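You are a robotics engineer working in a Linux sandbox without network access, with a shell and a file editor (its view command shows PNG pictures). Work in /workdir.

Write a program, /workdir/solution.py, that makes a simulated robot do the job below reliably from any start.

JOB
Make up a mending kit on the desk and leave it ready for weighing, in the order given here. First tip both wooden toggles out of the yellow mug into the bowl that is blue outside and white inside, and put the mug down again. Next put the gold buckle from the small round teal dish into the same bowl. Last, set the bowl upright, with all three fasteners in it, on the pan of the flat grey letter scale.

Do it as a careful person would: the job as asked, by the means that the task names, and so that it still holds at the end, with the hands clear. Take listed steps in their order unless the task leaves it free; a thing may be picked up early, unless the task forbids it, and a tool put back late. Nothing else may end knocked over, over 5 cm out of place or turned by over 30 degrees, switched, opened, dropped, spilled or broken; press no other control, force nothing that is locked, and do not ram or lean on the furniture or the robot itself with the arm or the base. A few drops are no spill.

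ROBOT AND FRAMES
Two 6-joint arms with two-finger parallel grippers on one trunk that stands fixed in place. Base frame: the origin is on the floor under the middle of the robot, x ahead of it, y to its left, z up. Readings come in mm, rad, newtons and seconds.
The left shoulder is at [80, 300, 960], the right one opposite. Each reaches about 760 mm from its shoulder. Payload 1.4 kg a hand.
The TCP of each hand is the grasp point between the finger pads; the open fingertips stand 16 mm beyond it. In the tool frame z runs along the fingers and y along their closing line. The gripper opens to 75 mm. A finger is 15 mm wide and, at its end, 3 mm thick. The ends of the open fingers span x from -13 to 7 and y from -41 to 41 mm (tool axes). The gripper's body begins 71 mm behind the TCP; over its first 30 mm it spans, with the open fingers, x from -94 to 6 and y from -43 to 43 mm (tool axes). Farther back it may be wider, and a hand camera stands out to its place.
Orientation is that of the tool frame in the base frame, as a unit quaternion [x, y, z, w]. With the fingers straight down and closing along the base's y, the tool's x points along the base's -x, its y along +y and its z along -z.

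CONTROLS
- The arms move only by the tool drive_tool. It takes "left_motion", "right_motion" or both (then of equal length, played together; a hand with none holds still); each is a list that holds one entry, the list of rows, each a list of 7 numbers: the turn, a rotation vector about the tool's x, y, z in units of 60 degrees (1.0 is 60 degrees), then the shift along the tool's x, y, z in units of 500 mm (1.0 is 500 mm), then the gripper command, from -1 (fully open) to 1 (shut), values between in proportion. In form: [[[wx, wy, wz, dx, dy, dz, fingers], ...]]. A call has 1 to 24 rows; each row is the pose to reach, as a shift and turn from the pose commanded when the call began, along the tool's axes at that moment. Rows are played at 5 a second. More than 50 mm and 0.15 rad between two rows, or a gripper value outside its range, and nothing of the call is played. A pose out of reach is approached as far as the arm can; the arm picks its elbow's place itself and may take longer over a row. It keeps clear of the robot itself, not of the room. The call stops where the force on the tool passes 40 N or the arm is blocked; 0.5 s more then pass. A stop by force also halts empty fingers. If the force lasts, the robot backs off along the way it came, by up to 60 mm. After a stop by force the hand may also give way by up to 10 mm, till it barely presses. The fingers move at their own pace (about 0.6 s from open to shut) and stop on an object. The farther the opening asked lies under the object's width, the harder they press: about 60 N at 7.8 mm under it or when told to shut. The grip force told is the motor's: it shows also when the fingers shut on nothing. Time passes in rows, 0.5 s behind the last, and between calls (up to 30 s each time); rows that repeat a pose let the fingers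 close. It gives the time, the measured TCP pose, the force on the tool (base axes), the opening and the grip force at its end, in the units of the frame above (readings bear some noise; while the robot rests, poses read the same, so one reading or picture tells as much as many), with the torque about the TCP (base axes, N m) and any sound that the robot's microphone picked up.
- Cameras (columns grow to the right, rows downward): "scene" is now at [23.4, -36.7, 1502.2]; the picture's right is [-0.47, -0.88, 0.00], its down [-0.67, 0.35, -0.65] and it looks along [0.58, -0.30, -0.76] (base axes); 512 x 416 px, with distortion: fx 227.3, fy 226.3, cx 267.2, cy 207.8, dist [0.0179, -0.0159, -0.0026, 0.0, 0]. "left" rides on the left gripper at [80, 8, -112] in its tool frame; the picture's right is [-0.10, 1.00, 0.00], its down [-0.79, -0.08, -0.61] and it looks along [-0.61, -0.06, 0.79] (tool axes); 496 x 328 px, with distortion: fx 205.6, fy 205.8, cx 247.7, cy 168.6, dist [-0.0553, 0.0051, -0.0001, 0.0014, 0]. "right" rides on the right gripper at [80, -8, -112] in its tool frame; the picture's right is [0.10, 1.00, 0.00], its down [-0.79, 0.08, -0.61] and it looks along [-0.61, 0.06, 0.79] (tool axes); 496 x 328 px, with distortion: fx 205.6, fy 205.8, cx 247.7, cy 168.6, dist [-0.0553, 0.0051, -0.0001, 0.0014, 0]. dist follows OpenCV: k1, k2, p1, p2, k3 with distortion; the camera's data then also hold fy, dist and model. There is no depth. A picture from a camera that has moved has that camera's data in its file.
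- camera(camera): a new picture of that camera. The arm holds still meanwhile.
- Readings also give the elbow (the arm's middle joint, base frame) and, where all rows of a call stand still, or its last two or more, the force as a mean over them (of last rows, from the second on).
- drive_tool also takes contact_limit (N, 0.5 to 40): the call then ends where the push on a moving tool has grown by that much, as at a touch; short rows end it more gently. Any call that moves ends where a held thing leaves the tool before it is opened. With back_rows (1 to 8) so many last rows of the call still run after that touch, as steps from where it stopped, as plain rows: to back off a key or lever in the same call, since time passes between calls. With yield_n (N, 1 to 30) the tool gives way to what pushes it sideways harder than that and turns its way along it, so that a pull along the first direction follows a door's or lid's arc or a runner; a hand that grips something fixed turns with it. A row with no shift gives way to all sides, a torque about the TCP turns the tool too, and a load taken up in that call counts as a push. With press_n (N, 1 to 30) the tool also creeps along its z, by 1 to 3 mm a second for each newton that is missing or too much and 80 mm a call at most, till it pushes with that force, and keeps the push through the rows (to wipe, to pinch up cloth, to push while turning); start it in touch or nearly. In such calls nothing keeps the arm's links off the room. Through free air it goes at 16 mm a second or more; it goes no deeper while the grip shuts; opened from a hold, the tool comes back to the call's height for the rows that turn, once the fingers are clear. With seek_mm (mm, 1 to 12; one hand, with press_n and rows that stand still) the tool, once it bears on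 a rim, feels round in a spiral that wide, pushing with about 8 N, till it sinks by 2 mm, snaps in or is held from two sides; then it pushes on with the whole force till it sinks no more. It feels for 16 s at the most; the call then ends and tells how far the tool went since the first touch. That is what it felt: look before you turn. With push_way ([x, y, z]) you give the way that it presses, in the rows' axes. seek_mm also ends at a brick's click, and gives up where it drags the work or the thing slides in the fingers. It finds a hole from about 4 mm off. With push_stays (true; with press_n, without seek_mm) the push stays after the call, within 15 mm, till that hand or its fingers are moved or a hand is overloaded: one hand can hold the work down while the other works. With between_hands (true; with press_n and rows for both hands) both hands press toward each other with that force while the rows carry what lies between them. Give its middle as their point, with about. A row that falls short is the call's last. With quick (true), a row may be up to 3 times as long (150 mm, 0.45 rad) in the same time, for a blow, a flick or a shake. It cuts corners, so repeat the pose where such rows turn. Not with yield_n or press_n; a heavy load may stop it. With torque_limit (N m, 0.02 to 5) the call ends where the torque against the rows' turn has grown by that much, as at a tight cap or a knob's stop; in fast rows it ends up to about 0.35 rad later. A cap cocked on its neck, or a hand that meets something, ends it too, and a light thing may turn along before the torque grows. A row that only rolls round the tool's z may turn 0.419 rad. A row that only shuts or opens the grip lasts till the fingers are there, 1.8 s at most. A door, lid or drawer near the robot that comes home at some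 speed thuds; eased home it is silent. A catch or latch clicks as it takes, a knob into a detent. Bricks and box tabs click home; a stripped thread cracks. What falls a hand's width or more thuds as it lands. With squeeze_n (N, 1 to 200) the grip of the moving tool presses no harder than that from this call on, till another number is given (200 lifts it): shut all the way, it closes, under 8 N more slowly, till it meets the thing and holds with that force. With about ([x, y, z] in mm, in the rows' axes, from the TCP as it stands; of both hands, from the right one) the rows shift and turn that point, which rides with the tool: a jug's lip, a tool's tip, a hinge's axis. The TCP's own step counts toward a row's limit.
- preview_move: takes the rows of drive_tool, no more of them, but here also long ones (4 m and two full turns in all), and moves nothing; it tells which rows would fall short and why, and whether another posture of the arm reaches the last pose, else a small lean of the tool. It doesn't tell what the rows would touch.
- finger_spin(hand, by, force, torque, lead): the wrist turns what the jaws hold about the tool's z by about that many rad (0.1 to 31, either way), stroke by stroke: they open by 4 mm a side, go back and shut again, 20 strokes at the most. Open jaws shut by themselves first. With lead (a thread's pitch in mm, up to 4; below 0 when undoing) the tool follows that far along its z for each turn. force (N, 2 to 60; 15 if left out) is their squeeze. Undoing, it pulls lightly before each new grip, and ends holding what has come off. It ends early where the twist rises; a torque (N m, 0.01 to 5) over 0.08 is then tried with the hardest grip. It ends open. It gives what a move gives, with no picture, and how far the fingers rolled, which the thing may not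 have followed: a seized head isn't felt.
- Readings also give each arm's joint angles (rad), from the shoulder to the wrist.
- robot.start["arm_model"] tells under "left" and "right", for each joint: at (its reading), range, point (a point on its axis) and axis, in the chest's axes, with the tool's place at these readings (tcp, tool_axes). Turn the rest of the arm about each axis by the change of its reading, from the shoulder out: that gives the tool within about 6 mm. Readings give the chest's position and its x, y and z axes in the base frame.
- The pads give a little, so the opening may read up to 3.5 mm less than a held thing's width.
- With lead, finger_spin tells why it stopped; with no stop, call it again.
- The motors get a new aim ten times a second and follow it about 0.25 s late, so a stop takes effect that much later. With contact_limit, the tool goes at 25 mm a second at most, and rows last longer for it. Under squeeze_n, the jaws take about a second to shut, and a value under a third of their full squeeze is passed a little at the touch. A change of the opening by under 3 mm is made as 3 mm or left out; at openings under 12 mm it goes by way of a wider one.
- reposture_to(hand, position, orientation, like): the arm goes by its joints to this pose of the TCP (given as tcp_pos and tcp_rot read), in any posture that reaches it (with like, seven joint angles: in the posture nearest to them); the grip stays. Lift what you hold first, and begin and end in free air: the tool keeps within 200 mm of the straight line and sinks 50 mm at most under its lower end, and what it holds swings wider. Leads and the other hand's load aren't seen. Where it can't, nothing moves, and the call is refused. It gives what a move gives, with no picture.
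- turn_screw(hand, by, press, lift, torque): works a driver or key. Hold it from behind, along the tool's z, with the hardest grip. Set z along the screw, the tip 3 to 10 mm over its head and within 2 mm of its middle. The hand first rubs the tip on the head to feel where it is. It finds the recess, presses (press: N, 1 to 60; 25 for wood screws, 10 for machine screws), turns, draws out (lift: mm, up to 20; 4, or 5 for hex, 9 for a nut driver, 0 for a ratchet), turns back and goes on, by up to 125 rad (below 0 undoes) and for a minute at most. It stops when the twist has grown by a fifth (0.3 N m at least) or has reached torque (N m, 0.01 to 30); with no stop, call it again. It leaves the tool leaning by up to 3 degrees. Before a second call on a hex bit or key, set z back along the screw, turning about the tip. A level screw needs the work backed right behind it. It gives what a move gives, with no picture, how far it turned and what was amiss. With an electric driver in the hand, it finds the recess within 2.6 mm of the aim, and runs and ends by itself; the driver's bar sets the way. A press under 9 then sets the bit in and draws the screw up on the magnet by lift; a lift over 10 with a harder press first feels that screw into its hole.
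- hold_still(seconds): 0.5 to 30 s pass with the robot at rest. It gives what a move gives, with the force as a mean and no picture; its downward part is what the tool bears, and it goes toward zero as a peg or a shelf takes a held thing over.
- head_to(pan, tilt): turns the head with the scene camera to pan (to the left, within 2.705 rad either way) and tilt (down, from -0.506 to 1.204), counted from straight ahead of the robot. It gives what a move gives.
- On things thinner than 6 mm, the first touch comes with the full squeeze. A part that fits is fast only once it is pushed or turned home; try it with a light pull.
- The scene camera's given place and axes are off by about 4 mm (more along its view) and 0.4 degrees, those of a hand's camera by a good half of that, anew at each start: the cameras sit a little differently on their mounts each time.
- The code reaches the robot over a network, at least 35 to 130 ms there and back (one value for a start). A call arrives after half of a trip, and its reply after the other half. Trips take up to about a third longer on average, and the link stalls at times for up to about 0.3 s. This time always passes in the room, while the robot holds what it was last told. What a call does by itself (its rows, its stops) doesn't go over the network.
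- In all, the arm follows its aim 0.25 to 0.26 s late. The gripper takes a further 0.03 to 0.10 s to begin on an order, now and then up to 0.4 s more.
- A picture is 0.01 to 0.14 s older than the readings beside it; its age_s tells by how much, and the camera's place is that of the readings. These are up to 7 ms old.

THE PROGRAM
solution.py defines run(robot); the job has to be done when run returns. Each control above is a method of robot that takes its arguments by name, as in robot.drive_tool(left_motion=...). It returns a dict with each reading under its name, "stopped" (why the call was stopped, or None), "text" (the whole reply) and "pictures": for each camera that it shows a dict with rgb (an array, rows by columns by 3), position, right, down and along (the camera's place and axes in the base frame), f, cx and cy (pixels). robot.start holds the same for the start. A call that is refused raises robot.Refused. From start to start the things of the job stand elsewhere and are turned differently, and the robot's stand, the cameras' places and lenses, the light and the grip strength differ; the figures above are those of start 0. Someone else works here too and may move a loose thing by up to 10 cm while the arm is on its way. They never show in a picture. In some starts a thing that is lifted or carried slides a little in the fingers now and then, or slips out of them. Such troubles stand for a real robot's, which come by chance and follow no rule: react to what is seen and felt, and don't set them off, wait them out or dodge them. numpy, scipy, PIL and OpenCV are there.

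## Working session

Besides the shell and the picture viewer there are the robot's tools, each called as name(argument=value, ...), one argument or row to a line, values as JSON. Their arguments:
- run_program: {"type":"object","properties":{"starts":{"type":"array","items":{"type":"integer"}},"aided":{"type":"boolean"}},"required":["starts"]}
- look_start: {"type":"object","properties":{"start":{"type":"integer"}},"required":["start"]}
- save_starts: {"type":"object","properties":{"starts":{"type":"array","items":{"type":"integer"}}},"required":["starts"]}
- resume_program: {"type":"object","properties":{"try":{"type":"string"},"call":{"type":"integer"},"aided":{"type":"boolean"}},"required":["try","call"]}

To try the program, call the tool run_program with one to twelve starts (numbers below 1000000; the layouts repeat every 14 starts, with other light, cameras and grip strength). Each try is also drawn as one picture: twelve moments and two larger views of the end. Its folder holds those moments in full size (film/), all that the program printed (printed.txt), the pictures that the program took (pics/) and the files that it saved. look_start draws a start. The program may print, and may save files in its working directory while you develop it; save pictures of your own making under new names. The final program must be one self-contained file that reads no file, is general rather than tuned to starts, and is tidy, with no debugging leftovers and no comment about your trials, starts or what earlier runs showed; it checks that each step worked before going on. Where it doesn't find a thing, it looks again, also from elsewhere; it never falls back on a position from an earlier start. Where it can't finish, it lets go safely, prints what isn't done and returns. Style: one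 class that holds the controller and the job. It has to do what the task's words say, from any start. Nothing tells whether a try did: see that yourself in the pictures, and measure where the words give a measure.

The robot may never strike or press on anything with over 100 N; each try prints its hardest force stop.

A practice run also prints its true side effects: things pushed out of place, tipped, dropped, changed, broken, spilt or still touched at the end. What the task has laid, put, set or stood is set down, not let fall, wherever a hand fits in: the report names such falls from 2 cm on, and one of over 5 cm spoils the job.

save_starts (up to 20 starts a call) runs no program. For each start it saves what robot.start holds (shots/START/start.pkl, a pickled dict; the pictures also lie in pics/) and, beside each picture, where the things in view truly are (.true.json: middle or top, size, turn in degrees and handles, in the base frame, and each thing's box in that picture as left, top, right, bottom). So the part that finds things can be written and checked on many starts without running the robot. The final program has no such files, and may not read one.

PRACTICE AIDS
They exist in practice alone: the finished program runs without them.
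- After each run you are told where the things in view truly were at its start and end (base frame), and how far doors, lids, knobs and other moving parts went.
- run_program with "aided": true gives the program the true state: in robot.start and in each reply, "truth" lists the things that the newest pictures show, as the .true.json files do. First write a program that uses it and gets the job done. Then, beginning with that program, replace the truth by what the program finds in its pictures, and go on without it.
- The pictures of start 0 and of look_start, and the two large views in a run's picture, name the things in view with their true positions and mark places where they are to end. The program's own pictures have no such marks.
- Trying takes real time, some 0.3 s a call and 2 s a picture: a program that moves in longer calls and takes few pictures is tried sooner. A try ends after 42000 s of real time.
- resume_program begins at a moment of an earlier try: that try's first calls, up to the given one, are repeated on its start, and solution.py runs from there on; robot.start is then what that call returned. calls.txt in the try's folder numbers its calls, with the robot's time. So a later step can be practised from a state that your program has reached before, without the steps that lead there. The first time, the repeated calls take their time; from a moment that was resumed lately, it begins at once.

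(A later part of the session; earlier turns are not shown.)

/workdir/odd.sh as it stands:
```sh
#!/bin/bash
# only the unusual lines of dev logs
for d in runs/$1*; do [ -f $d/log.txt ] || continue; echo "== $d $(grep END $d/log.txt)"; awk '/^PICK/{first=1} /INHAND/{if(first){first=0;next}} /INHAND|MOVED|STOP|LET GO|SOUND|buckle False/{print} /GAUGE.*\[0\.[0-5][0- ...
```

run_program(
  starts=[181,183,184,185,186,188,189,192],
  aided=true,
)

```text
start 181: the program ran to its end; ended at 390 s after 283 calls; force stops 0; side effects: none; picture: runs/033_start181/film.png
truly, at the start (base frame, mm): mug middle [461.0, -151.0, 807.0], turned 177.0 degrees; cereal bowl middle [494.0, 90.0, 794.0], turned -84.0 degrees; belt buckle middle [502.0, 247.0, 766.0], turned 177.0 degrees; letter scale pan top [693.0, -82.0, 778.0], turned 177.0 degrees; trinket dish middle [502.0, 247.0, 771.0], turned 177.0 degrees; ink pad middle [457.0, -531.0, 766.0], turned -93.0 degrees; rubber stamp middle [537.0, -536.0, 794.0], turned -93.0 degrees; thread spool middle [680.0, 387.0, 787.0], turned -141.0 degrees; battery charger middle [684.0, -324.0, 776.0], turned -93.0 degrees; charger contact 1 middle [715.0, -293.0, 790.0], slid to -0.0 (shut 0.0, open 4.0); sewing machine switch middle [711.0, 371.0, 795.0], turned to -0.0 degrees (shut 0.0, open 20.0); stitch selector middle [727.0, 402.0, 965.0], turned to 0.0 degrees (shut 0.0, open 70.0); payment slip middle [645.0, -562.0, 760.0], turned -93.0 degrees; letter scale tare button middle [644.0, 25.0, 779.0], slid to -0.0 (shut 0.0, open 2.0); letter scale middle [694.0, -64.0, 769.0], turned 177.0 degrees; handwheel middle [797.0, 328.0, 975.0], turned to -0.0 degrees (shut 0.0, open 360.0)
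truly, at the end (base frame, mm): cereal bowl middle [494.0, 90.0, 794.0], turned -84.0 degrees; belt buckle middle [502.0, 247.0, 766.0], turned 177.0 degrees; letter scale pan top [693.0, -82.0, 778.0], turned 177.0 degrees; trinket dish middle [502.0, 247.0, 771.0], turned 177.0 degrees; ink pad middle [457.0, -531.0, 766.0], turned -93.0 degrees; rubber stamp middle [537.0, -536.0, 794.0], turned -93.0 degrees; flat battery middle [644.0, -417.0, 766.0], turned -180.0 degrees; flat battery middle [642.0, -445.0, 766.0], turned 171.0 degrees; battery charger middle [684.0, -324.0, 776.0], turned -93.0 degrees; charger contact 4 middle [712.0, -359.0, 790.0], slid to -0.0 (shut 0.0, open 4.0); charger contact 3 middle [713.0, -337.0, 790.0], slid to -0.0 (shut 0.0, open 4.0); charger contact 2 middle [714.0, -315.0, 790.0], slid to -0.0 (shut 0.0, open 4.0); charger contact 1 middle [715.0, -293.0, 790.0], slid to -0.0 (shut 0.0, open 4.0); payment slip middle [645.0, -562.0, 760.0], turned -93.0 degrees; letter scale tare button middle [644.0, 25.0, 779.0], slid to -0.0 (shut 0.0, open 2.0); stitch selector middle [727.0, 402.0, 965.0], turned to 0.0 degrees (shut 0.0, open 70.0)
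truly, parts that move: charger contact 1 slides from 0 (shut) to 4 (open) mm: -0 at the start, -0 to -0 on the way, -0 at the end; sewing machine switch turns from 0 (shut) to 20 (open) degrees: -0 at the start, -0 to -0 on the way, -0 at the end; stitch selector turns from 0 (shut) to 70 (open) degrees: 0 at the start, 0 to 0 on the way, 0 at the end; letter scale tare button slides from 0 (shut) to 2 (open) mm: -0 at the start, -0 to -0 on the way, -0 at the end; handwheel turns from 0 (shut) to 360 (open) degrees: -0 at the start, -0 to -0 on the way, -0 at the end; charger contact 2 slides from 0 (shut) to 4 (open) mm: -0 at the start, -0 to -0 on the way, -0 at the end; charger contact 3 slides from 0 (shut) to 4 (open) mm: -0 at the start, -0 to -0 on the way, -0 at the end; sewing speed dial turns from 0 (shut) to 70 (open) degrees: 0 at the start, 0 to 0 on the way, 0 at the end
Trouble: the left arm stopped: stopped in row 11 (left hand): the held thing left the tool; the commanded pose is now the measured one
Trouble: the mug does not show from close by
Trouble: the mug does not show from close by
Trouble: the mug does not show from close by
Trouble: the mug does not show from close by
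Trouble: the mug does not show from close by
Not done: tip both toggles into the bowl; put the buckle into the bowl; set the bowl on the scale

start 183: the program ran to its end; ended at 139 s after 93 calls; force stops 0; side effects: none; picture: runs/033_start183/film.png
truly, at the start (base frame, mm): mug middle [600.0, -203.0, 807.0], turned -138.0 degrees; cereal bowl middle [460.0, -95.0, 794.0], turned 116.0 degrees; belt buckle middle [345.0, 105.0, 766.0], turned -138.0 degrees; letter scale pan top [714.0, 11.0, 778.0], turned -138.0 degrees; thread spool middle [369.0, 330.0, 787.0], turned -95.0 degrees; sewing machine switch middle [403.0, 340.0, 795.0], turned to -0.0 degrees (shut 0.0, open 20.0); sewing speed dial middle [391.0, 373.0, 875.0], turned to 0.0 degrees (shut 0.0, open 70.0); stitch selector middle [391.0, 373.0, 965.0], turned to 0.0 degrees (shut 0.0, open 70.0); trinket dish middle [345.0, 105.0, 771.0], turned -138.0 degrees; handwheel middle [493.0, 372.0, 975.0], turned to -0.0 degrees (shut 0.0, open 360.0); empty bobbin middle [312.0, 386.0, 766.0], turned -138.0 degrees; sewing machine middle [354.0, 525.0, 926.0], turned -48.0 degrees; letter scale tare button middle [603.0, 51.0, 779.0], slid to -0.0 (shut 0.0, open 2.0); stapler middle [742.0, 277.0, 776.0], turned -128.0 degrees; stapler arm middle [741.0, 276.0, 801.0], turned to -0.0 degrees (shut 0.0, open 9.0); letter scale middle [702.0, 24.0, 769.0], turned -138.0 degrees
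truly, at the end (base frame, mm): mug middle [598.0, -208.0, 807.0], turned -136.0 degrees; cereal bowl middle [705.0, 13.0, 812.0], turned 163.0 degrees; belt buckle middle [717.0, 13.0, 788.0], turned -175.0 degrees; letter scale pan top [714.0, 11.0, 778.0], turned -138.0 degrees; letter scale tare button middle [603.0, 51.0, 779.0], slid to -0.0 (shut 0.0, open 2.0); letter scale middle [702.0, 24.0, 769.0], turned -138.0 degrees; stapler arm middle [741.0, 276.0, 801.0], turned to -0.0 degrees (shut 0.0, open 9.0); stapler middle [742.0, 277.0, 776.0], turned -128.0 degrees; trinket dish middle [346.0, 100.0, 771.0], turned -137.0 degrees; battery charger middle [880.0, -165.0, 776.0], turned -48.0 degrees; thread spool middle [369.0, 330.0, 787.0], turned -95.0 degrees; thread spool middle [797.0, 287.0, 1227.0], turned -58.0 degrees; winder spindle middle [445.0, 426.0, 1033.0], turned to 0.0 degrees (shut 0.0, open 360.0); thread spool middle [844.0, 290.0, 1227.0], turned -96.0 degrees; battery charger cord middle [1042.0, 13.0, 772.0]; thread spool middle [809.0, 325.0, 1227.0], turned -128.0 degrees
truly, parts that move: sewing machine switch turns from 0 (shut) to 20 (open) degrees: -0 at the start, -0 to -0 on the way, -0 at the end; sewing speed dial turns from 0 (shut) to 70 (open) degrees: 0 at the start, 0 to 0 on the way, 0 at the end; stitch selector turns from 0 (shut) to 70 (open) degrees: 0 at the start, 0 to 0 on the way, 0 at the end; handwheel turns from 0 (shut) to 360 (open) degrees: -0 at the start, -0 to -0 on the way, -0 at the end; letter scale tare button slides from 0 (shut) to 2 (open) mm: -0 at the start, -0 to -0 on the way, -0 at the end; stapler arm turns from 0 (shut) to 9 (open) degrees: -0 at the start, -0 to -0 on the way, -0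 at the end; charger contact 1 slides from 0 (shut) to 4 (open) mm: -0 at the start, -0 to -0 on the way, -0 at the end; charger contact 2 slides from 0 (shut) to 4 (open) mm: -0 at the start, -0 to -0 on the way, -0 at the end
The mending kit stands on the scale.

start 184: the program ran to its end; ended at 138 s after 90 calls; force stops 0; side effects: none; picture: runs/033_start184/film.png
truly, at the start (base frame, mm): mug middle [581.0, -204.0, 807.0], turned -140.0 degrees; cereal bowl middle [411.0, -40.0, 794.0], turned -62.0 degrees; belt buckle middle [338.0, 114.0, 766.0], turned -140.0 degrees; letter scale pan top [703.0, 5.0, 778.0], turned -140.0 degrees; thread spool middle [372.0, 338.0, 787.0], turned -97.0 degrees; sewing machine switch middle [406.0, 347.0, 795.0], turned to -0.0 degrees (shut 0.0, open 20.0); stitch selector middle [396.0, 380.0, 965.0], turned to 0.0 degrees (shut 0.0, open 70.0); empty bobbin middle [317.0, 396.0, 766.0], turned -140.0 degrees; handwheel middle [498.0, 375.0, 975.0], turned to -0.0 degrees (shut 0.0, open 360.0); trinket dish middle [338.0, 114.0, 771.0], turned -140.0 degrees; sewing machine middle [365.0, 534.0, 926.0], turned -50.0 degrees; letter scale tare button middle [595.0, 49.0, 779.0], slid to -0.0 (shut 0.0, open 2.0); stapler middle [743.0, 270.0, 776.0], turned -130.0 degrees; stapler arm middle [742.0, 268.0, 801.0], turned to -0.0 degrees (shut 0.0, open 9.0); letter scale middle [692.0, 18.0, 769.0], turned -140.0 degrees
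truly, at the end (base frame, mm): mug middle [586.0, -201.0, 807.0], turned -138.0 degrees; cereal bowl middle [700.0, -4.0, 812.0], turned -24.0 degrees; belt buckle middle [711.0, -12.0, 788.0], turned 157.0 degrees; letter scale pan top [703.0, 5.0, 778.0], turned -140.0 degrees; letter scale middle [692.0, 18.0, 769.0], turned -140.0 degrees; stapler arm middle [742.0, 268.0, 801.0], turned to -0.0 degrees (shut 0.0, open 9.0); stapler middle [743.0, 270.0, 776.0], turned -130.0 degrees; trinket dish middle [338.0, 113.0, 771.0], turned -140.0 degrees; battery charger middle [863.0, -178.0, 776.0], turned -50.0 degrees; handwheel middle [498.0, 375.0, 975.0], turned to -0.0 degrees (shut 0.0, open 360.0); stitch selector middle [396.0, 380.0, 965.0], turned to 0.0 degrees (shut 0.0, open 70.0); thread spool middle [798.0, 277.0, 1227.0], turned -60.0 degrees; battery charger cord middle [1031.0, -7.0, 772.0]; winder spindle middle [452.0, 430.0, 1033.0], turned to 0.0 degrees (shut 0.0, open 360.0); flat battery middle [897.0, -273.0, 766.0], turned -136.0 degrees
truly, parts that move: sewing machine switch turns from 0 (shut) to 20 (open) degrees: -0 at the start, -0 to -0 on the way, -0 at the end; stitch selector turns from 0 (shut) to 70 (open) degrees: 0 at the start, 0 to 0 on the way, 0 at the end; handwheel turns from 0 (shut) to 360 (open) degrees: -0 at the start, -0 to -0 on the way, -0 at the end; letter scale tare button slides from 0 (shut) to 2 (open) mm: -0 at the start, -0 to -0 on the way, -0 at the end; stapler arm turns from 0 (shut) to 9 (open) degrees: -0 at the start, -0 to -0 on the way, -0 at the end; charger contact 1 slides from 0 (shut) to 4 (open) mm: -0 at the start, -0 to -0 on the way, -0 at the end; charger contact 2 slides from 0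 (shut) to 4 (open) mm: -0 at the start, -0 to -0 on the way, -0 at the end; sewing speed dial turns from 0 (shut) to 70 (open) degrees: 0 at the start, 0 to 0 on the way, 0 at the end
The mending kit stands on the scale.

start 185: the program ran to its end; ended at 146 s after 93 calls; force stops 0; side effects: none; picture: runs/033_start185/film.png
truly, at the start (base frame, mm): mug middle [542.0, -210.0, 807.0], turned -177.0 degrees; cereal bowl middle [505.0, -16.0, 794.0], turned 137.0 degrees; belt buckle middle [536.0, 190.0, 766.0], turned -177.0 degrees; letter scale pan top [765.0, -115.0, 778.0], turned -177.0 degrees; trinket dish middle [536.0, 190.0, 771.0], turned -177.0 degrees; thread spool middle [697.0, 350.0, 787.0], turned -134.0 degrees; sewing machine switch middle [730.0, 337.0, 795.0], turned to -0.0 degrees (shut 0.0, open 20.0); sewing speed dial middle [741.0, 369.0, 875.0], turned to 0.0 degrees (shut 0.0, open 70.0); stitch selector middle [741.0, 369.0, 965.0], turned to 0.0 degrees (shut 0.0, open 70.0); ink pad middle [582.0, -589.0, 766.0], turned -87.0 degrees; rubber stamp middle [662.0, -584.0, 794.0], turned -87.0 degrees; flat battery middle [754.0, -453.0, 766.0], turned -173.0 degrees; battery charger middle [784.0, -357.0, 776.0], turned -87.0 degrees; flat battery middle [756.0, -481.0, 766.0], turned 178.0 degrees; charger contact 1 middle [811.0, -322.0, 790.0], slid to -0.0 (shut 0.0, open 4.0); charger contact 2 middle [813.0, -344.0, 790.0], slid to -0.0 (shut 0.0, open 4.0)
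truly, at the end (base frame, mm): mug middle [547.0, -211.0, 807.0], turned -175.0 degrees; cereal bowl middle [761.0, -122.0, 812.0], turned 97.0 degrees; wooden toggle middle [745.0, -128.0, 791.0], turned -27.0 degrees; wooden toggle middle [761.0, -104.0, 791.0], turned -1.0 degrees; belt buckle middle [765.0, -141.0, 794.0], turned 17.0 degrees; letter scale pan top [765.0, -115.0, 778.0], turned -177.0 degrees; trinket dish middle [535.0, 190.0, 771.0], turned -177.0 degrees; letter scale middle [764.0, -97.0, 769.0], turned -177.0 degrees; letter scale tare button middle [704.0, -15.0, 779.0], slid to -0.0 (shut 0.0, open 2.0); charger contact 1 middle [811.0, -322.0, 790.0], slid to -0.0 (shut 0.0, open 4.0); charger contact 2 middle [813.0, -344.0, 790.0], slid to -0.0 (shut 0.0, open 4.0); battery charger middle [784.0, -357.0, 776.0], turned -87.0 degrees; charger contact 3 middle [814.0, -366.0, 790.0], slid to -0.0 (shut 0.0, open 4.0); charger contact 4 middle [815.0, -388.0, 790.0], slid to -0.0 (shut 0.0, open 4.0); thread spool middle [697.0, 350.0, 787.0], turned -134.0 degrees; sewing machine switch middle [730.0, 337.0, 795.0], turned to -0.0 degrees (shut 0.0, open 20.0)
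truly, parts that move: sewing machine switch turns from 0 (shut) to 20 (open) degrees: -0 at the start, -0 to -0 on the way, -0 at the end; sewing speed dial turns from 0 (shut) to 70 (open) degrees: 0 at the start, 0 to 0 on the way, 0 at the end; stitch selector turns from 0 (shut) to 70 (open) degrees: 0 at the start, 0 to 0 on the way, 0 at the end; charger contact 1 slides from 0 (shut) to 4 (open) mm: -0 at the start, -0 to -0 on the way, -0 at the end; charger contact 2 slides from 0 (shut) to 4 (open) mm: -0 at the start, -0 to -0 on the way, -0 at the end; letter scale tare button slides from 0 (shut) to 2 (open) mm: -0 at the start, -0 to -0 on the way, -0 at the end; handwheel turns from 0 (shut) to 360 (open) degrees: -0 at the start, -0 to -0 on the way, -0 at the end; charger contact 3 slides from 0 (shut) to 4 (open) mm: -0 at the start, -0 to -0 on the way, -0 at the end
The mending kit stands on the scale.

start 186: the program ran to its end; ended at 234 s after 148 calls; force stops 0; side effects: none; picture: runs/033_start186/film.png
truly, at the start (base frame, mm): mug middle [669.0, 262.0, 807.0], turned -89.0 degrees; cereal bowl middle [490.0, 250.0, 794.0], turned 135.0 degrees; belt buckle middle [268.0, 271.0, 766.0], turned -89.0 degrees; letter scale pan top [581.0, 488.0, 778.0], turned -89.0 degrees; trinket dish middle [268.0, 271.0, 771.0], turned -89.0 degrees; stitch selector middle [97.0, 483.0, 965.0], turned to 0.0 degrees (shut 0.0, open 70.0); handwheel middle [164.0, 559.0, 975.0], turned to -0.0 degrees (shut 0.0, open 360.0); letter scale tare button middle [479.0, 431.0, 779.0], slid to -0.0 (shut 0.0, open 2.0); sewing machine middle [-43.0, 554.0, 926.0], turned 1.0 degrees; letter scale middle [564.0, 488.0,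 769.0], turned -89.0 degrees; stapler middle [399.0, 684.0, 776.0], turned -79.0 degrees; stapler arm middle [399.0, 683.0, 801.0], turned to -0.0 degrees (shut 0.0, open 9.0)
truly, at the end (base frame, mm): mug middle [694.0, 265.0, 807.0], turned -61.0 degrees; cereal bowl middle [490.0, 250.0, 794.0], turned 135.0 degrees; belt buckle middle [268.0, 271.0, 766.0], turned -89.0 degrees; letter scale pan top [581.0, 488.0, 778.0], turned -89.0 degrees; trinket dish middle [268.0, 271.0, 771.0], turned -89.0 degrees; sewing speed dial middle [97.0, 483.0, 875.0], turned to 0.0 degrees (shut 0.0, open 70.0); handwheel middle [164.0, 559.0, 975.0], turned to -0.0 degrees (shut 0.0, open 360.0); letter scale middle [564.0, 488.0, 769.0], turned -89.0 degrees; stapler middle [399.0, 684.0, 776.0], turned -79.0 degrees; stapler arm middle [399.0, 683.0, 801.0], turned to -0.0 degrees (shut 0.0, open 9.0); sewing machine middle [-43.0, 554.0, 926.0], turned 1.0 degrees
truly, parts that move: stitch selector turns from 0 (shut) to 70 (open) degrees: 0 at the start, 0 to 0 on the way, 0 at the end; handwheel turns from 0 (shut) to 360 (open) degrees: -0 at the start, -0 to -0 on the way, -0 at the end; letter scale tare button slides from 0 (shut) to 2 (open) mm: -0 at the start, -0 to -0 on the way, -0 at the end; stapler arm turns from 0 (shut) to 9 (open) degrees: -0 at the start, -0 to -0 on the way, -0 at the end; charger contact 1 slides from 0 (shut) to 4 (open) mm: -0 at the start, -0 to -0 on the way, -0 at the end; charger contact 2 slides from 0 (shut) to 4 (open) mm: -0 at the start, -0 to -0 on the way, -0 at the end; charger contact 3 slides from 0 (shut) to 4 (open) mm: -0 at the start, -0 to -0 on the way, -0 at the end; charger contact 4 slides from 0 (shut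) to 4 (open) mm: -0 at the start, -0 to -0 on the way, -0 at the end
Trouble: the mug has slid in the fingers
Trouble: the mug has slid in the fingers
Trouble: the right hand cannot get at the mug
Trouble: the right hand cannot get at the mug
Trouble: the right hand cannot get at the mug
Trouble: the right hand cannot get at the mug
Not done: tip both toggles into the bowl; put the buckle into the bowl; set the bowl on the scale

start 188: the program ran to its end; ended at 154 s after 99 calls; force stops 0; side effects: none; picture: runs/033_start188/film.png
truly, at the start (base frame, mm): mug middle [507.0, -137.0, 807.0], turned 179.0 degrees; cereal bowl middle [488.0, 23.0, 794.0], turned -25.0 degrees; belt buckle middle [533.0, 262.0, 766.0], turned 179.0 degrees; letter scale pan top [736.0, -60.0, 778.0], turned 179.0 degrees; trinket dish middle [533.0, 262.0, 771.0], turned 179.0 degrees; ink pad middle [516.0, -518.0, 766.0], turned -91.0 degrees; rubber stamp middle [596.0, -519.0, 794.0], turned -91.0 degrees; flat battery middle [699.0, -397.0, 766.0], turned -178.0 degrees; thread spool middle [706.0, 408.0, 787.0], turned -139.0 degrees; battery charger middle [736.0, -302.0, 776.0], turned -91.0 degrees; sewing machine switch middle [738.0, 393.0, 795.0], turned to -0.0 degrees (shut 0.0, open 20.0); charger contact 3 middle [765.0, -314.0, 790.0], slid to -0.0 (shut 0.0, open 4.0); charger contact 2 middle [766.0, -292.0, 790.0], slid to -0.0 (shut 0.0, open 4.0); charger contact 4 middle [765.0, -336.0, 790.0], slid to -0.0 (shut 0.0, open 4.0); charger contact 1 middle [766.0, -270.0, 790.0], slid to -0.0 (shut 0.0, open 4.0); stitch selector middle [752.0, 424.0, 965.0], turned to 0.0 degrees (shut 0.0, open 70.0)
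truly, at the end (base frame, mm): mug middle [501.0, -138.0, 807.0], turned -177.0 degrees; cereal bowl middle [729.0, -53.0, 812.0], turned -15.0 degrees; wooden toggle middle [753.0, -46.0, 791.0], turned 106.0 degrees; wooden toggle middle [735.0, -69.0, 791.0], turned 71.0 degrees; belt buckle middle [750.0, -60.0, 799.0], turned -113.0 degrees; letter scale pan top [736.0, -60.0, 778.0], turned 179.0 degrees; letter scale middle [737.0, -42.0, 769.0], turned 179.0 degrees; trinket dish middle [534.0, 262.0, 771.0], turned 179.0 degrees; letter scale tare button middle [684.0, 45.0, 779.0], slid to -0.0 (shut 0.0, open 2.0); charger contact 1 middle [766.0, -270.0, 790.0], slid to -0.0 (shut 0.0, open 4.0); charger contact 2 middle [766.0, -292.0, 790.0], slid to -0.0 (shut 0.0, open 4.0); battery charger middle [736.0, -302.0, 776.0], turned -91.0 degrees; charger contact 3 middle [765.0, -314.0, 790.0], slid to -0.0 (shut 0.0, open 4.0); thread spool middle [706.0, 408.0, 787.0], turned -139.0 degrees; stapler middle [940.0, 113.0, 776.0], turned -171.0 degrees; sewing machine switch middle [738.0, 393.0, 795.0], turned to -0.0 degrees (shut 0.0, open 20.0)
truly, parts that move: sewing machine switch turns from 0 (shut) to 20 (open) degrees: -0 at the start, -0 to -0 on the way, -0 at the end; charger contact 3 slides from 0 (shut) to 4 (open) mm: -0 at the start, -0 to -0 on the way, -0 at the end; charger contact 2 slides from 0 (shut) to 4 (open) mm: -0 at the start, -0 to -0 on the way, -0 at the end; charger contact 4 slides from 0 (shut) to 4 (open) mm: -0 at the start, -0 to -0 on the way, -0 at the end; charger contact 1 slides from 0 (shut) to 4 (open) mm: -0 at the start, -0 to -0 on the way, -0 at the end; stitch selector turns from 0 (shut) to 70 (open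) degrees: 0 at the start, 0 to 0 on the way, 0 at the end; letter scale tare button slides from 0 (shut) to 2 (open) mm: -0 at the start, -0 to -0 on the way, -0 at the end; sewing speed dial turns from 0 (shut) to 70 (open) degrees: 0 at the start, 0 to 0 on the way, 0 at the end
The mending kit stands on the scale.

start 189: the program ran to its end; ended at 146 s after 99 calls; force stops 0; side effects: none; picture: runs/033_start189/film.png
truly, at the start (base frame, mm): mug middle [656.0, -133.0, 807.0], turned -129.0 degrees; cereal bowl middle [461.0, 7.0, 794.0], turned -136.0 degrees; belt buckle middle [355.0, 131.0, 766.0], turned -129.0 degrees; letter scale pan top [735.0, 96.0, 778.0], turned -129.0 degrees; sewing speed dial middle [360.0, 403.0, 875.0], turned to 0.0 degrees (shut 0.0, open 70.0); sewing machine switch middle [376.0, 372.0, 795.0], turned to -0.0 degrees (shut 0.0, open 20.0); thread spool middle [345.0, 357.0, 787.0], turned -86.0 degrees; stitch selector middle [360.0, 403.0, 965.0], turned to 0.0 degrees (shut 0.0, open 70.0); handwheel middle [460.0, 418.0, 975.0], turned to -0.0 degrees (shut 0.0, open 360.0); empty bobbin middle [279.0, 403.0, 766.0], turned -129.0 degrees; trinket dish middle [355.0, 131.0, 771.0], turned -129.0 degrees; sewing machine middle [299.0, 548.0, 926.0], turned -39.0 degrees; letter scale tare button middle [619.0, 118.0, 779.0], slid to -0.0 (shut 0.0, open 2.0); stapler middle [721.0, 363.0, 776.0], turned -119.0 degrees; stapler arm middle [720.0, 362.0, 801.0], turned to -0.0 degrees (shut 0.0, open 9.0); bobbin cover middle [149.0, 576.0, 830.0], slid to 0.0 (shut 0.0, open 28.0)
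truly, at the end (base frame, mm): mug middle [658.0, -139.0, 807.0], turned -128.0 degrees; cereal bowl middle [735.0, 86.0, 812.0], turned -79.0 degrees; wooden toggle middle [724.0, 49.0, 801.0], turned 76.0 degrees; belt buckle middle [746.0, 80.0, 788.0], turned 178.0 degrees; letter scale pan top [735.0, 96.0, 778.0], turned -129.0 degrees; letter scale tare button middle [619.0, 118.0, 779.0], slid to -0.0 (shut 0.0, open 2.0); letter scale middle [721.0, 107.0, 769.0], turned -129.0 degrees; stapler arm middle [720.0, 362.0, 801.0], turned to -0.0 degrees (shut 0.0, open 9.0); stapler middle [721.0, 363.0, 776.0], turned -119.0 degrees; trinket dish middle [356.0, 130.0, 771.0], turned -129.0 degrees; battery charger middle [927.0, -52.0, 776.0], turned -39.0 degrees; handwheel middle [460.0, 418.0, 975.0], turned to -0.0 degrees (shut 0.0, open 360.0); stitch selector middle [360.0, 403.0, 965.0], turned to 0.0 degrees (shut 0.0, open 70.0); thread spool middle [345.0, 357.0, 787.0], turned -86.0 degrees; thread spool middle [774.0, 382.0, 1227.0], turned -49.0 degrees; battery charger cord middle [1058.0, 149.0, 772.0]
truly, parts that move: sewing speed dial turns from 0 (shut) to 70 (open) degrees: 0 at the start, 0 to 0 on the way, 0 at the end; sewing machine switch turns from 0 (shut) to 20 (open) degrees: -0 at the start, -0 to -0 on the way, -0 at the end; stitch selector turns from 0 (shut) to 70 (open) degrees: 0 at the start, 0 to 0 on the way, 0 at the end; handwheel turns from 0 (shut) to 360 (open) degrees: -0 at the start, -0 to -0 on the way, -0 at the end; letter scale tare button slides from 0 (shut) to 2 (open) mm: -0 at the start, -0 to -0 on the way, -0 at the end; stapler arm turns from 0 (shut) to 9 (open) degrees: -0 at the start, -0 to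 -0 on the way, -0 at the end; bobbin cover slides from 0 (shut) to 28 (open) mm: 0 at the start, 0 to 0 on the way, 0 at the end; charger contact 1 slides from 0 (shut) to 4 (open) mm: -0 at the start, -0 to -0 on the way, -0 at the end
The mending kit stands on the scale.

start 192: the program ran to its end; ended at 150 s after 91 calls; force stops 0; side effects: none; picture: runs/033_start192/film.png
truly, at the start (base frame, mm): mug middle [437.0, -206.0, 807.0], turned -175.0 degrees; cereal bowl middle [433.0, -18.0, 794.0], turned -139.0 degrees; belt buckle middle [417.0, 194.0, 766.0], turned -175.0 degrees; letter scale pan top [656.0, -103.0, 778.0], turned -175.0 degrees; trinket dish middle [417.0, 194.0, 771.0], turned -175.0 degrees; thread spool middle [571.0, 359.0, 787.0], turned -132.0 degrees; sewing speed dial middle [615.0, 380.0, 875.0], turned to 0.0 degrees (shut 0.0, open 70.0); sewing machine switch middle [604.0, 347.0, 795.0], turned to -0.0 degrees (shut 0.0, open 20.0); stitch selector middle [615.0, 380.0, 965.0], turned to 0.0 degrees (shut 0.0, open 70.0); empty bobbin middle [559.0, 438.0, 766.0], turned -175.0 degrees; battery charger middle [684.0, -343.0, 776.0], turned -85.0 degrees; handwheel middle [696.0, 319.0, 975.0], turned to -0.0 degrees (shut 0.0, open 360.0); ink pad middle [491.0, -583.0, 766.0], turned -85.0 degrees; charger contact 1 middle [710.0, -308.0, 790.0], slid to -0.0 (shut 0.0, open 4.0); charger contact 2 middle [712.0, -329.0, 790.0], slid to -0.0 (shut 0.0, open 4.0); charger contact 3 middle [714.0, -351.0, 790.0], slid to -0.0 (shut 0.0, open 4.0)
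truly, at the end (base frame, mm): mug middle [435.0, -204.0, 807.0], turned -175.0 degrees; cereal bowl middle [653.0, -110.0, 812.0], turned 114.0 degrees; wooden toggle middle [654.0, -81.0, 796.0], turned -156.0 degrees; wooden toggle middle [668.0, -100.0, 791.0], turned -64.0 degrees; belt buckle middle [640.0, -118.0, 788.0], turned -71.0 degrees; letter scale pan top [656.0, -103.0, 778.0], turned -175.0 degrees; trinket dish middle [420.0, 193.0, 771.0], turned -174.0 degrees; letter scale middle [654.0, -85.0, 769.0], turned -175.0 degrees; letter scale tare button middle [591.0, -5.0, 779.0], slid to -0.0 (shut 0.0, open 2.0); thread spool middle [571.0, 359.0, 787.0], turned -132.0 degrees; sewing machine switch middle [604.0, 347.0, 795.0], turned to -0.0 degrees (shut 0.0, open 20.0); charger contact 1 middle [710.0, -308.0, 790.0], slid to -0.0 (shut 0.0, open 4.0); sewing speed dial middle [615.0, 380.0, 875.0], turned to 0.0 degrees (shut 0.0, open 70.0); stitch selector middle [615.0, 380.0, 965.0], turned to 0.0 degrees (shut 0.0, open 70.0); charger contact 2 middle [712.0, -329.0, 790.0], slid to -0.0 (shut 0.0, open 4.0); empty bobbin middle [559.0, 438.0, 766.0], turned -175.0 degrees
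truly, parts that move: sewing speed dial turns from 0 (shut) to 70 (open) degrees: 0 at the start, 0 to 0 on the way, 0 at the end; sewing machine switch turns from 0 (shut) to 20 (open) degrees: -0 at the start, -0 to -0 on the way, -0 at the end; stitch selector turns from 0 (shut) to 70 (open) degrees: 0 at the start, 0 to 0 on the way, 0 at the end; handwheel turns from 0 (shut) to 360 (open) degrees: -0 at the start, -0 to -0 on the way, -0 at the end; charger contact 1 slides from 0 (shut) to 4 (open) mm: -0 at the start, -0 to -0 on the way, -0 at the end; charger contact 2 slides from 0 (shut) to 4 (open) mm: -0 at the start, -0 to -0 on the way, -0 at the end; charger contact 3 slides from 0 (shut) to 4 (open) mm: -0 at the start, -0 to -0 on the way, -0 at the end; letter scale tare button slides from 0 (shut) to 2 (open) mm: -0 at the start, -0 to -0 on the way, -0 at the end
The mending kit stands on the scale.
```

```bash
cd /workdir && ls && wc -l src/*.py && ./odd.sh 033 2>&1 | head -100
```

```text
brief.sh
build.sh
dev
ed.py
mk_resume.py
mk_steps.py
mk_steps1.py
mont.py
odd.sh
pics
replay.py
runs
shots
show.py
solution.py
src
src_ctx4
src_ctx6a
src_ctx7a
src_ctx7b
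src_ctx8a
start0
t_all.py
t_area.py
t_buck.py
t_bw.py
t_dbg.py
t_err.py
t_err2.py
t_g2.py
t_gauge.py
t_geo.py
t_gold.py
t_hand.py
t_in.py
t_keep.py
t_lay.py
t_log.py
t_loss.py
t_m4.py
t_mock.py
t_mugness.py
t_off.py
t_p4.py
t_pinch.py
t_plan.py
t_plan2.py
t_plan3.py
t_prof.py
t_rep.py
t_rim.py
t_scene.py
t_seq.py
t_starts.py
t_sync.py
t_tmp.py
t_up.py
t_yaw.py
truth.py
v
  347 src/a_head.py
  130 src/b_motion.py
  416 src/c_see.py
  220 src/d_plan.py
  348 src/e_job.py
 1461 total
== runs/033_start181 END t 390.2 calls 283
  STOP 21 clock: 29.5 | left_tcp_pos: [439.7, -33.1, 964.5] | left_tcp_rot: [-0.455, 0.877, -0.144, 0.049] | left_wrist_force: [0.3, 0.1, 0.2] | left_
  SOUND 21 heard: thud
  INHAND #21 mug tilt-off -49 loc [153. 446. 759.] w 0.0
LET GO 21
  INHAND #22 mug tilt-off -57 loc [156. 443. 767.] w 0.0
LET GO 73
LET GO 126
LET GO 175
LET GO 228
LET GO 277
  contents (0,0) (0,0) (0,0) (0,0) (0,0) (0,0) (0,0) (0,0) (0,0) (0,0) (0,0) (0,0) (0,0) (0,0) (0,0)
== runs/033_start183 END t 138.8 calls 93
  INHAND #25 mug tilt-off -3 loc [-22.  -2.  46.] w 13.3
  MOVED #74 buckle [-6.  0.  2.] tcp-to-it 84
#76 GAUGE [-2.  1.  2.] [-2.  2. -1.] tcp at [40. 59. 52.] [0.0] tilt 2 true 2
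  contents (514,0) (320,498)
== runs/033_start184 END t 138.1 calls 90
  INHAND #28 mug tilt-off 0 loc [-22.  -6.  51.] w 13.5
#77 GAUGE [-0.  0.  0.] [0. 0. 0.] tcp at [29. 64. 52.] [0.0] tilt 1 true 1
  contents (524,0) (537,300)
== runs/033_start185 END t 146.0 calls 93
  INHAND #81 bowl tilt-off -0 loc [34. 51. 26.] w 3.7
  contents (495,0) (538,362)
== runs/033_start186 END t 233.6 calls 148
LET GO 24
  INHAND #25 mug tilt-off 1 loc [ 18. -69.  24.] w 6.6
  MOVED #28 mug [ 9.  2. -4.] tcp-to-it 71
LET GO 60
  INHAND #61 mug tilt-off 1 loc [ 25. -63.  19.] w 6.9
  MOVED #64 mug [ 8.  3. -5.] tcp-to-it 69
LET GO 80
LET GO 98
LET GO 117
LET GO 141
  contents (0,0) (0,0) (0,0) (0,0) (0,0) (0,0) (0,0) (0,0) (0,0) (0,0) (0,0) (0,0) (0,0) (0,0) (0,0)
== runs/033_start188 END t 153.8 calls 99
#90 GAUGE [-2. -1.  2.] [1. 1. 1.] tcp at [-49.  50.  58.] [0.0] tilt 0 true 2
  contents (512,0) (391,516)
== runs/033_start189 END t 145.3 calls 99
  INHAND #31 mug tilt-off 3 loc [-25.  -4.  57.] w 13.6
  INHAND #35 mug tilt-off 5 loc [-21.  -5.  58.] w 13.6
  MOVED #37 mug [-3. -6. -7.] tcp-to-it 58
#83 GAUGE [-3.  2. -1.] [-1. -1. -1.] tcp at [31. 65. 54.] [0.0] tilt 2 true 1
#90 GAUGE [-2.  0.  2.] [2. 1. 1.] tcp at [38. 62. 53.] [0.31] tilt 0 true 1
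  contents (458,0) (519,395)
== runs/033_start192 END t 149.3 calls 91
  contents (444,0) (521,372)
```

```bash
cd /workdir && cat src/e_job.py
```

```text
    # ------------------------------------------------------------------ handling

    def swung(self, hand, toward, most):
        """An arm's first joint angles, with only its base turned toward some others."""
        joints = self.home[hand] + self.offsets(hand)
        joints[0] += np.clip(toward[0] - joints[0], -most, most)
        return joints

    def resting(self, hand):
        """The joint angles at which an arm waits, or will wait once it is parked."""
        return self.swung(hand, self.joints(hand), rad(7))

    def gate(self, hand, toward):
        """The pose through which a hand comes and goes, clear of whatever it waits beside."""
        return tool_at(hand, self.swung(hand, toward, rad(22)))

    def park(self, hand):
        """Take an arm back, the way that it came, to near its first place."""
        if hand in self.at_work:
            self.opening[hand] = FULL_OPENING
            for goal in self.gate(hand, self.joints(hand)), tool_at(hand, self.resting(hand)):
                self.follow(hand, self.route(hand, goal, land=False))
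            self.at_work.remove(hand)

    def unfold(self, hand):
        """Move a hand straight outward if its camera is close to the arm's base."""
        tool, base = self.aimed_tool(hand), self.aim[hand][0]
        room = np.linalg.norm((carried(tool, HAND_CAMERA[None])[0] - ARM_BASE[hand])[:2])
        if room < BASE_RADIUS + 45:
            way = BASE_RADIUS + 75 - room
            self.slide(hand, shift(way * np.cos(base), way * np.sin(base), 0) @ tool, step=30)
            self.home[hand] = self.aim[hand]

    def travel(self, hand, goal):
        """Take a hand to a tool pose, and the other one out of its way."""
        self.park(other_than(hand))
        if hand not in self.at_work:
            self.at_work.add(hand)
            self.unfold(hand)
            gate = self.gate(hand, joints_for(hand, goal))
            self.follow(hand, self.route(hand, gate, land=False), pause=0)
        self.follow(hand, self.route(hand, goal))

    def go_by(self, hand, plan):
        """Take a hand to a plan's pose, unless that is impossible."""
        cost, tools = plan(hand)
        if cost < IMPOSSIBLE:
            self.travel(hand, tools[0])

    def choose(self, plan):
        """The hand that suits a plan best, with a liking for the one that is at work."""
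        return min(HANDS, key=lambda hand: (plan(hand)[0] + self.mishaps[hand]
                                            - 1.5 * (hand in self.at_work)))

    def require(self, *names):
        for name in names:
            if name not in self.things:
                raise RuntimeError(f'the {name} was not found')

    def survey(self):
        """Find the things; where one does not show, look from elsewhere."""
        pan, tilt = self.reading['head pan, tilt']
        missing = {'scale', *RIMS} - self.look('scene', everywhere=True)['seen']
        for hand in HANDS:
            if missing & RIMS.keys():
                missing -= self.look(hand, everywhere=True)['seen']
        for turned in (0.5, -0.5, 1.1, -1.1):
            if missing:
                self.reading = self.robot.head_to(pan=float(np.clip(pan + turned, -2.7, 2.7)),
                                                  tilt=0.9)
                missing -= self.look('scene', everywhere=True)['seen']
        if abs(self.reading['head pan, tilt'][0] - pan) > 0.1:
            self.reading = self.robot.head_to(pan=float(pan), tilt=float(tilt))
        for hand in HANDS:
            if missing:
                self.travel(hand, shift(0, 0, 60) @ self.gate(hand, [pan]))
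                for camera in ('scene', hand):
                    missing -= self.look(camera, everywhere=True)['seen']
                self.park(hand)

    def inspect(self, name, hand=None, slope=rad(42), side=0.):
        """A hand camera's view of a thing from close by, following it if it has been moved."""
        for further in (0, 0, 0.7, -0.7):
            point = self.things[name][:3, 3] + (0, 0, 0.6 * RIMS.get(name, (0, 0))[1])

            def plan(hand):
                return self.plan_view(hand, point, slope, side + further)

            looker = hand if hand and plan(hand)[0] < IMPOSSIBLE else self.choose(plan)
            cost, tools = plan(looker)
            if cost >= IMPOSSIBLE:
                break
            self.opening[looker] = FULL_OPENING
            self.travel(looker, tools[0])
            view = self.look(looker)
            if not self.shows(view, name):
                self.look('scene')
            elif np.linalg.norm(self.things[name][:2, 3] - point[:2]) < 45:
                return view
        raise RuntimeError(f'the {name} does not show from close by')

    def sighted(self, hand, name):
        """Look for a thing and correct its place. One that a load is to go to may be hidden
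        under that load, as long as it shows nowhere else."""
        scene = self.look('scene')
        if self.held[hand] and (self.shows(scene, name) or self.hides(scene, name)):
            return True
        return self.shows(self.look(hand), name) or self.shows(scene, name)

    def close_in(self, hand, name, plan):
        """Go to a plan's first pose, till the thing is seen to lie as planned. Gives its poses."""
        for _ in range(4):
            cost, tools = plan(hand)
            if cost >= IMPOSSIBLE:
                raise RuntimeError(f'the {hand} hand cannot get at the {name}')
            planned_for, load = self.things[name], self.held[hand]
            self.travel(hand, tools[0])
            if np.linalg.norm(self.lag(hand)) > 24:
                raise RuntimeError(f'something holds the {hand} arm back')
            self.settle(hand)
            if not self.sighted(hand, name):
                raise RuntimeError(f'the {name} is lost from sight')
            corrected = self.things[name] @ np.linalg.inv(planned_for) @ tools
            if load:
                self.gauge(hand)
                corrected = corrected @ load[1] @ np.linalg.inv(self.held[hand][1])
            change = np.linalg.solve(tools[-1], corrected[-1])
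            if np.linalg.norm(change[:3, 3]) < 12 and np.linalg.norm(rotation_vector(change)) < 0.1:
                self.slide(hand, corrected[0])
                return corrected
        raise RuntimeError(f'the {name} does not stay in its place')

    def approach(self, name, plan):
        """Look at a thing from close by and bring the hand that suits the plan before it.
        Gives that hand and the pose of its grasp."""
        for _ in range(3):
            hand = self.choose(plan)
            tool = plan(hand)[1][-1]
            side = bearing_of(tool[:, 2] - tool[:, 0]) - bearing_of(tool[:3, 3] - ARM_BASE[hand])
            self.inspect(name, hand, side=np.clip(wrapped(side) / 2, -0.5, 0.5))
            if self.choose(plan) != hand:
                hand = other_than(hand)
                self.inspect(name, hand)
            inspected, self.opening[hand] = self.things[name], FULL_OPENING
            tools = self.close_in(hand, name, plan)
            if np.linalg.norm((self.things[name] - inspected)[:3, 3]) < 25:
                return hand, tools[-1]
        raise RuntimeError(f'the {name} does not stay in its place')

    def pick_up(self, name, plan):
        """Grasp a thing and lift it a little. Gives the hand that holds it."""
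        hand, tool = self.approach(name, plan)
        tool = self.reach_in(hand, name, tool)
        self.fingers(hand, 0)
        self.held[hand] = name, np.linalg.solve(tool, self.things[name])
        self.check_hold(hand)
        grasp, width = self.grasp(hand), self.width(hand)
        self.slide(hand, shift(0, 0, LIFT) @ tool, step=6)
        self.check_hold(hand)
        self.gauge(hand)
        slid = np.linalg.solve(grasp, self.grasp(hand))[:3, 3]
        if np.linalg.norm(slid) > 11 and slid[2] < 0 or self.width(hand) < width - 3:
            raise RuntimeError(f'the {name} has slid in the fingers')
        self.settle(hand, 7)
        return hand

    def reach_in(self, hand, name, tool):
        """Bring the open fingers round a thing. Gives the pose of the grasp, corrected."""
        grasp = np.linalg.solve(self.things[name], tool)
        if name == 'buckle':
            return self.straddle(hand, tool, np.abs(grasp[:2, 1]) @ BUCKLE_SIZE)
        self.fingers(hand, WORK_OPENING, pause=2)
        self.slide(hand, tool, step=8)
        self.settle(hand)
        if name == 'mug' and self.shows(self.look(hand), name):
            if np.linalg.norm((self.things[name] @ grasp - tool)[:3, 3]) > 14:
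                raise RuntimeError('the mug is not between the fingers')
            tool = self.things[name] @ grasp
            self.slide(hand, tool)
            self.settle(hand)
        return tool

    def straddle(self, hand, tool, width):
        """Stand the fingertips close beside a flat thing of some width, on what it lies on."""
        self.fingers(hand, width + 2 * PINCH_ROOM, pause=2)
        self.slide(hand, shift(0, 0, 7) @ tool, step=8)
        self.settle(hand)
        self.touch_down(hand)
        self.fingers(hand, width + PINCH_ROOM, pause=2)
        self.touch_down(hand)
        return shift(0, 0, (self.tool(hand) - tool)[2, 3]) @ tool

    def holds(self, hand):
        return SHUT < self.width(hand) < WIDEST_GRIPS[self.held[hand][0]]

    def check_hold(self, hand):
        if not self.holds(hand):
            raise RuntimeError(f'the {hand} hand has no hold of the {self.held[hand][0]}')

    def set_down(self, hand, tool):
        """Lower a held thing till it stands, let it take its own weight, let go and back off."""
        self.slide(hand, shift(0, 0, -4) @ tool, step=5)
        self.check_hold(hand)
        name, place = self.held[hand][0], self.held_pose(hand)
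        self.held[hand], self.trim[hand] = None, np.zeros(6)
        self.follow(hand, [self.joints(hand)])
        if name in RIMS:
            place[2, 3] = self.ground(place)
            self.note_place(name, place, 6.)
        self.withdraw(hand)

    def withdraw(self, hand, opening=WORK_OPENING):
        """Open the fingers, gently at first, unless they are shut on nothing. Draw them back
        or, where that lacks room, upward."""
        if self.width(hand) > SHUT:
            self.fingers(hand, min(self.width(hand) + 10, opening))
            self.fingers(hand, opening, pause=2)
        ways = np.array([way_in(self.aimed_tool(hand))[:1], way_down(self.aimed_tool(hand), 45)[:1]])
        cost = self.strain(hand, ways, None, ['desk', 'scale', *RIMS]) + (0, 4)
        self.slide(hand, *cheapest(np.minimum(cost, IMPOSSIBLE), ways)[1], step=10)

    def put_back(self, hand):
        above, tool = self.plan_return(hand)[1]
        if np.linalg.norm((tool - self.tool(hand))[:3, 3]) > 40:
            self.travel(hand, above)
            self.settle(hand, 4)
            self.gauge(hand)
            above, tool = self.plan_return(hand)[1]
            self.slide(hand, above)
        self.set_down(hand, tool)

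    def let_go(self):
        """After trouble: set down what is still held, free the fingers, and clear the view."""
        for hand in list(self.at_work):
            if self.held[hand]:
                self.fingers(hand, 0)
            if self.held[hand] and self.holds(hand):
                self.put_back(hand)
            else:
                if self.held[hand]:
                    self.note_loss(hand)
                self.withdraw(hand, self.opening[hand] or WORK_OPENING)
            self.park(hand)
            self.anchor(hand)

    def note_loss(self, hand):
        """A thing has left the fingers: it is to be looked for under them."""
        name, pose = self.held[hand][0], self.held_pose(hand)
        self.held[hand] = None
        pose[2, 3] = self.ground(pose)
        if name == 'buckle':
            self.things[name], self.buckle_in_dish = shift(*pose[:3, 3]), None
        else:
            self.note_place(name, pose, 30.)

    # ------------------------------------------------------------------ the job

    def tip_toggles(self):
        self.require('mug', 'bowl')
        hand = self.pick_up('mug', self.plan_mug)
        self.go_by(hand, self.plan_leaning)
        self.look('scene')
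        tools = self.close_in(hand, 'bowl', lambda hand: self.plan_tipping(hand, self.grasp(hand)))
        joints = joints_for(hand, tools)
        self.follow(hand, joints, pause=5)
        self.follow(hand, joints[::-2])
        self.put_back(hand)

    def lay_buckle(self):
        self.require('dish', 'bowl')
        hand = self.pick_up('buckle', self.plan_buckle)
        self.go_by(hand, self.plan_upending)
        self.slide(hand, *self.close_in(hand, 'bowl', self.plan_laying)[1:], step=22, pause=0)
        self.check_hold(hand)
        self.held[hand] = None
        self.withdraw(hand, self.width(hand) + 14)

    def weigh_bowl(self):
        self.require('bowl', 'scale')
        hand = self.pick_up('bowl', self.plan_bowl)
        tools = self.close_in(
            hand, 'scale', lambda hand: self.plan_weighing(hand, self.grasp(hand), self.tool(hand)))
        self.set_down(hand, tools[-1])

    def look_into_bowl(self, buckle):
        """Whether the buckle, or else both toggles, show in the bowl from one of three sides."""
        self.require('bowl')
        for side in (0., 0.8, -0.8):
            view = self.inspect('bowl', slope=rad(62), side=side)
            toggles, gold = self.bowl_contents(view)
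            if gold if buckle else toggles >= 2:
                return True
        return False

    def toggles_are_in(self):
        return self.look_into_bowl(buckle=False)

    def buckle_is_in(self):
        return self.look_into_bowl(buckle=True)

    def bowl_is_on_pan(self):
        self.require('bowl', 'scale')
        self.inspect('bowl', slope=rad(50))
        self.look('scene')
        off = self.things['bowl'][:3, 3] - self.pan()
        return abs(off[2]) < 5 and np.linalg.norm(off) < 36

    def achieve(self, step, is_done):
        """Do a step till it is seen to be done, some times at the most."""
        troubled, self.mishaps = False, dict.fromkeys(HANDS, 0)
        for _ in range(6):
            try:
                if troubled:
                    self.let_go()
                    self.survey()
                    if is_done():
                        return True
                step()
                if is_done():
                    return True
                troubled = False
            except (RuntimeError, self.robot.Refused) as trouble:
                print(f'Trouble: {trouble}')
                troubled = True
                for hand in self.at_work:
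                    self.mishaps[hand] += 1
        return False

    def run(self):
        steps = [('tip both toggles into the bowl', self.tip_toggles, self.toggles_are_in),
                 ('put the buckle into the bowl', self.lay_buckle, self.buckle_is_in),
                 ('set the bowl on the scale', self.weigh_bowl, self.bowl_is_on_pan)]
        self.survey()
        while steps and self.achieve(*steps[0][1:]):
            steps.pop(0)
        if not steps:
            print('The mending kit stands on the scale.')
            return
        try:
            self.let_go()
        except (RuntimeError, self.robot.Refused) as trouble:
            print(f'Trouble: {trouble}')
        print('Not done: ' + '; '.join(step[0] for step in steps))


def run(robot):
    MendingKit(robot).run()
```

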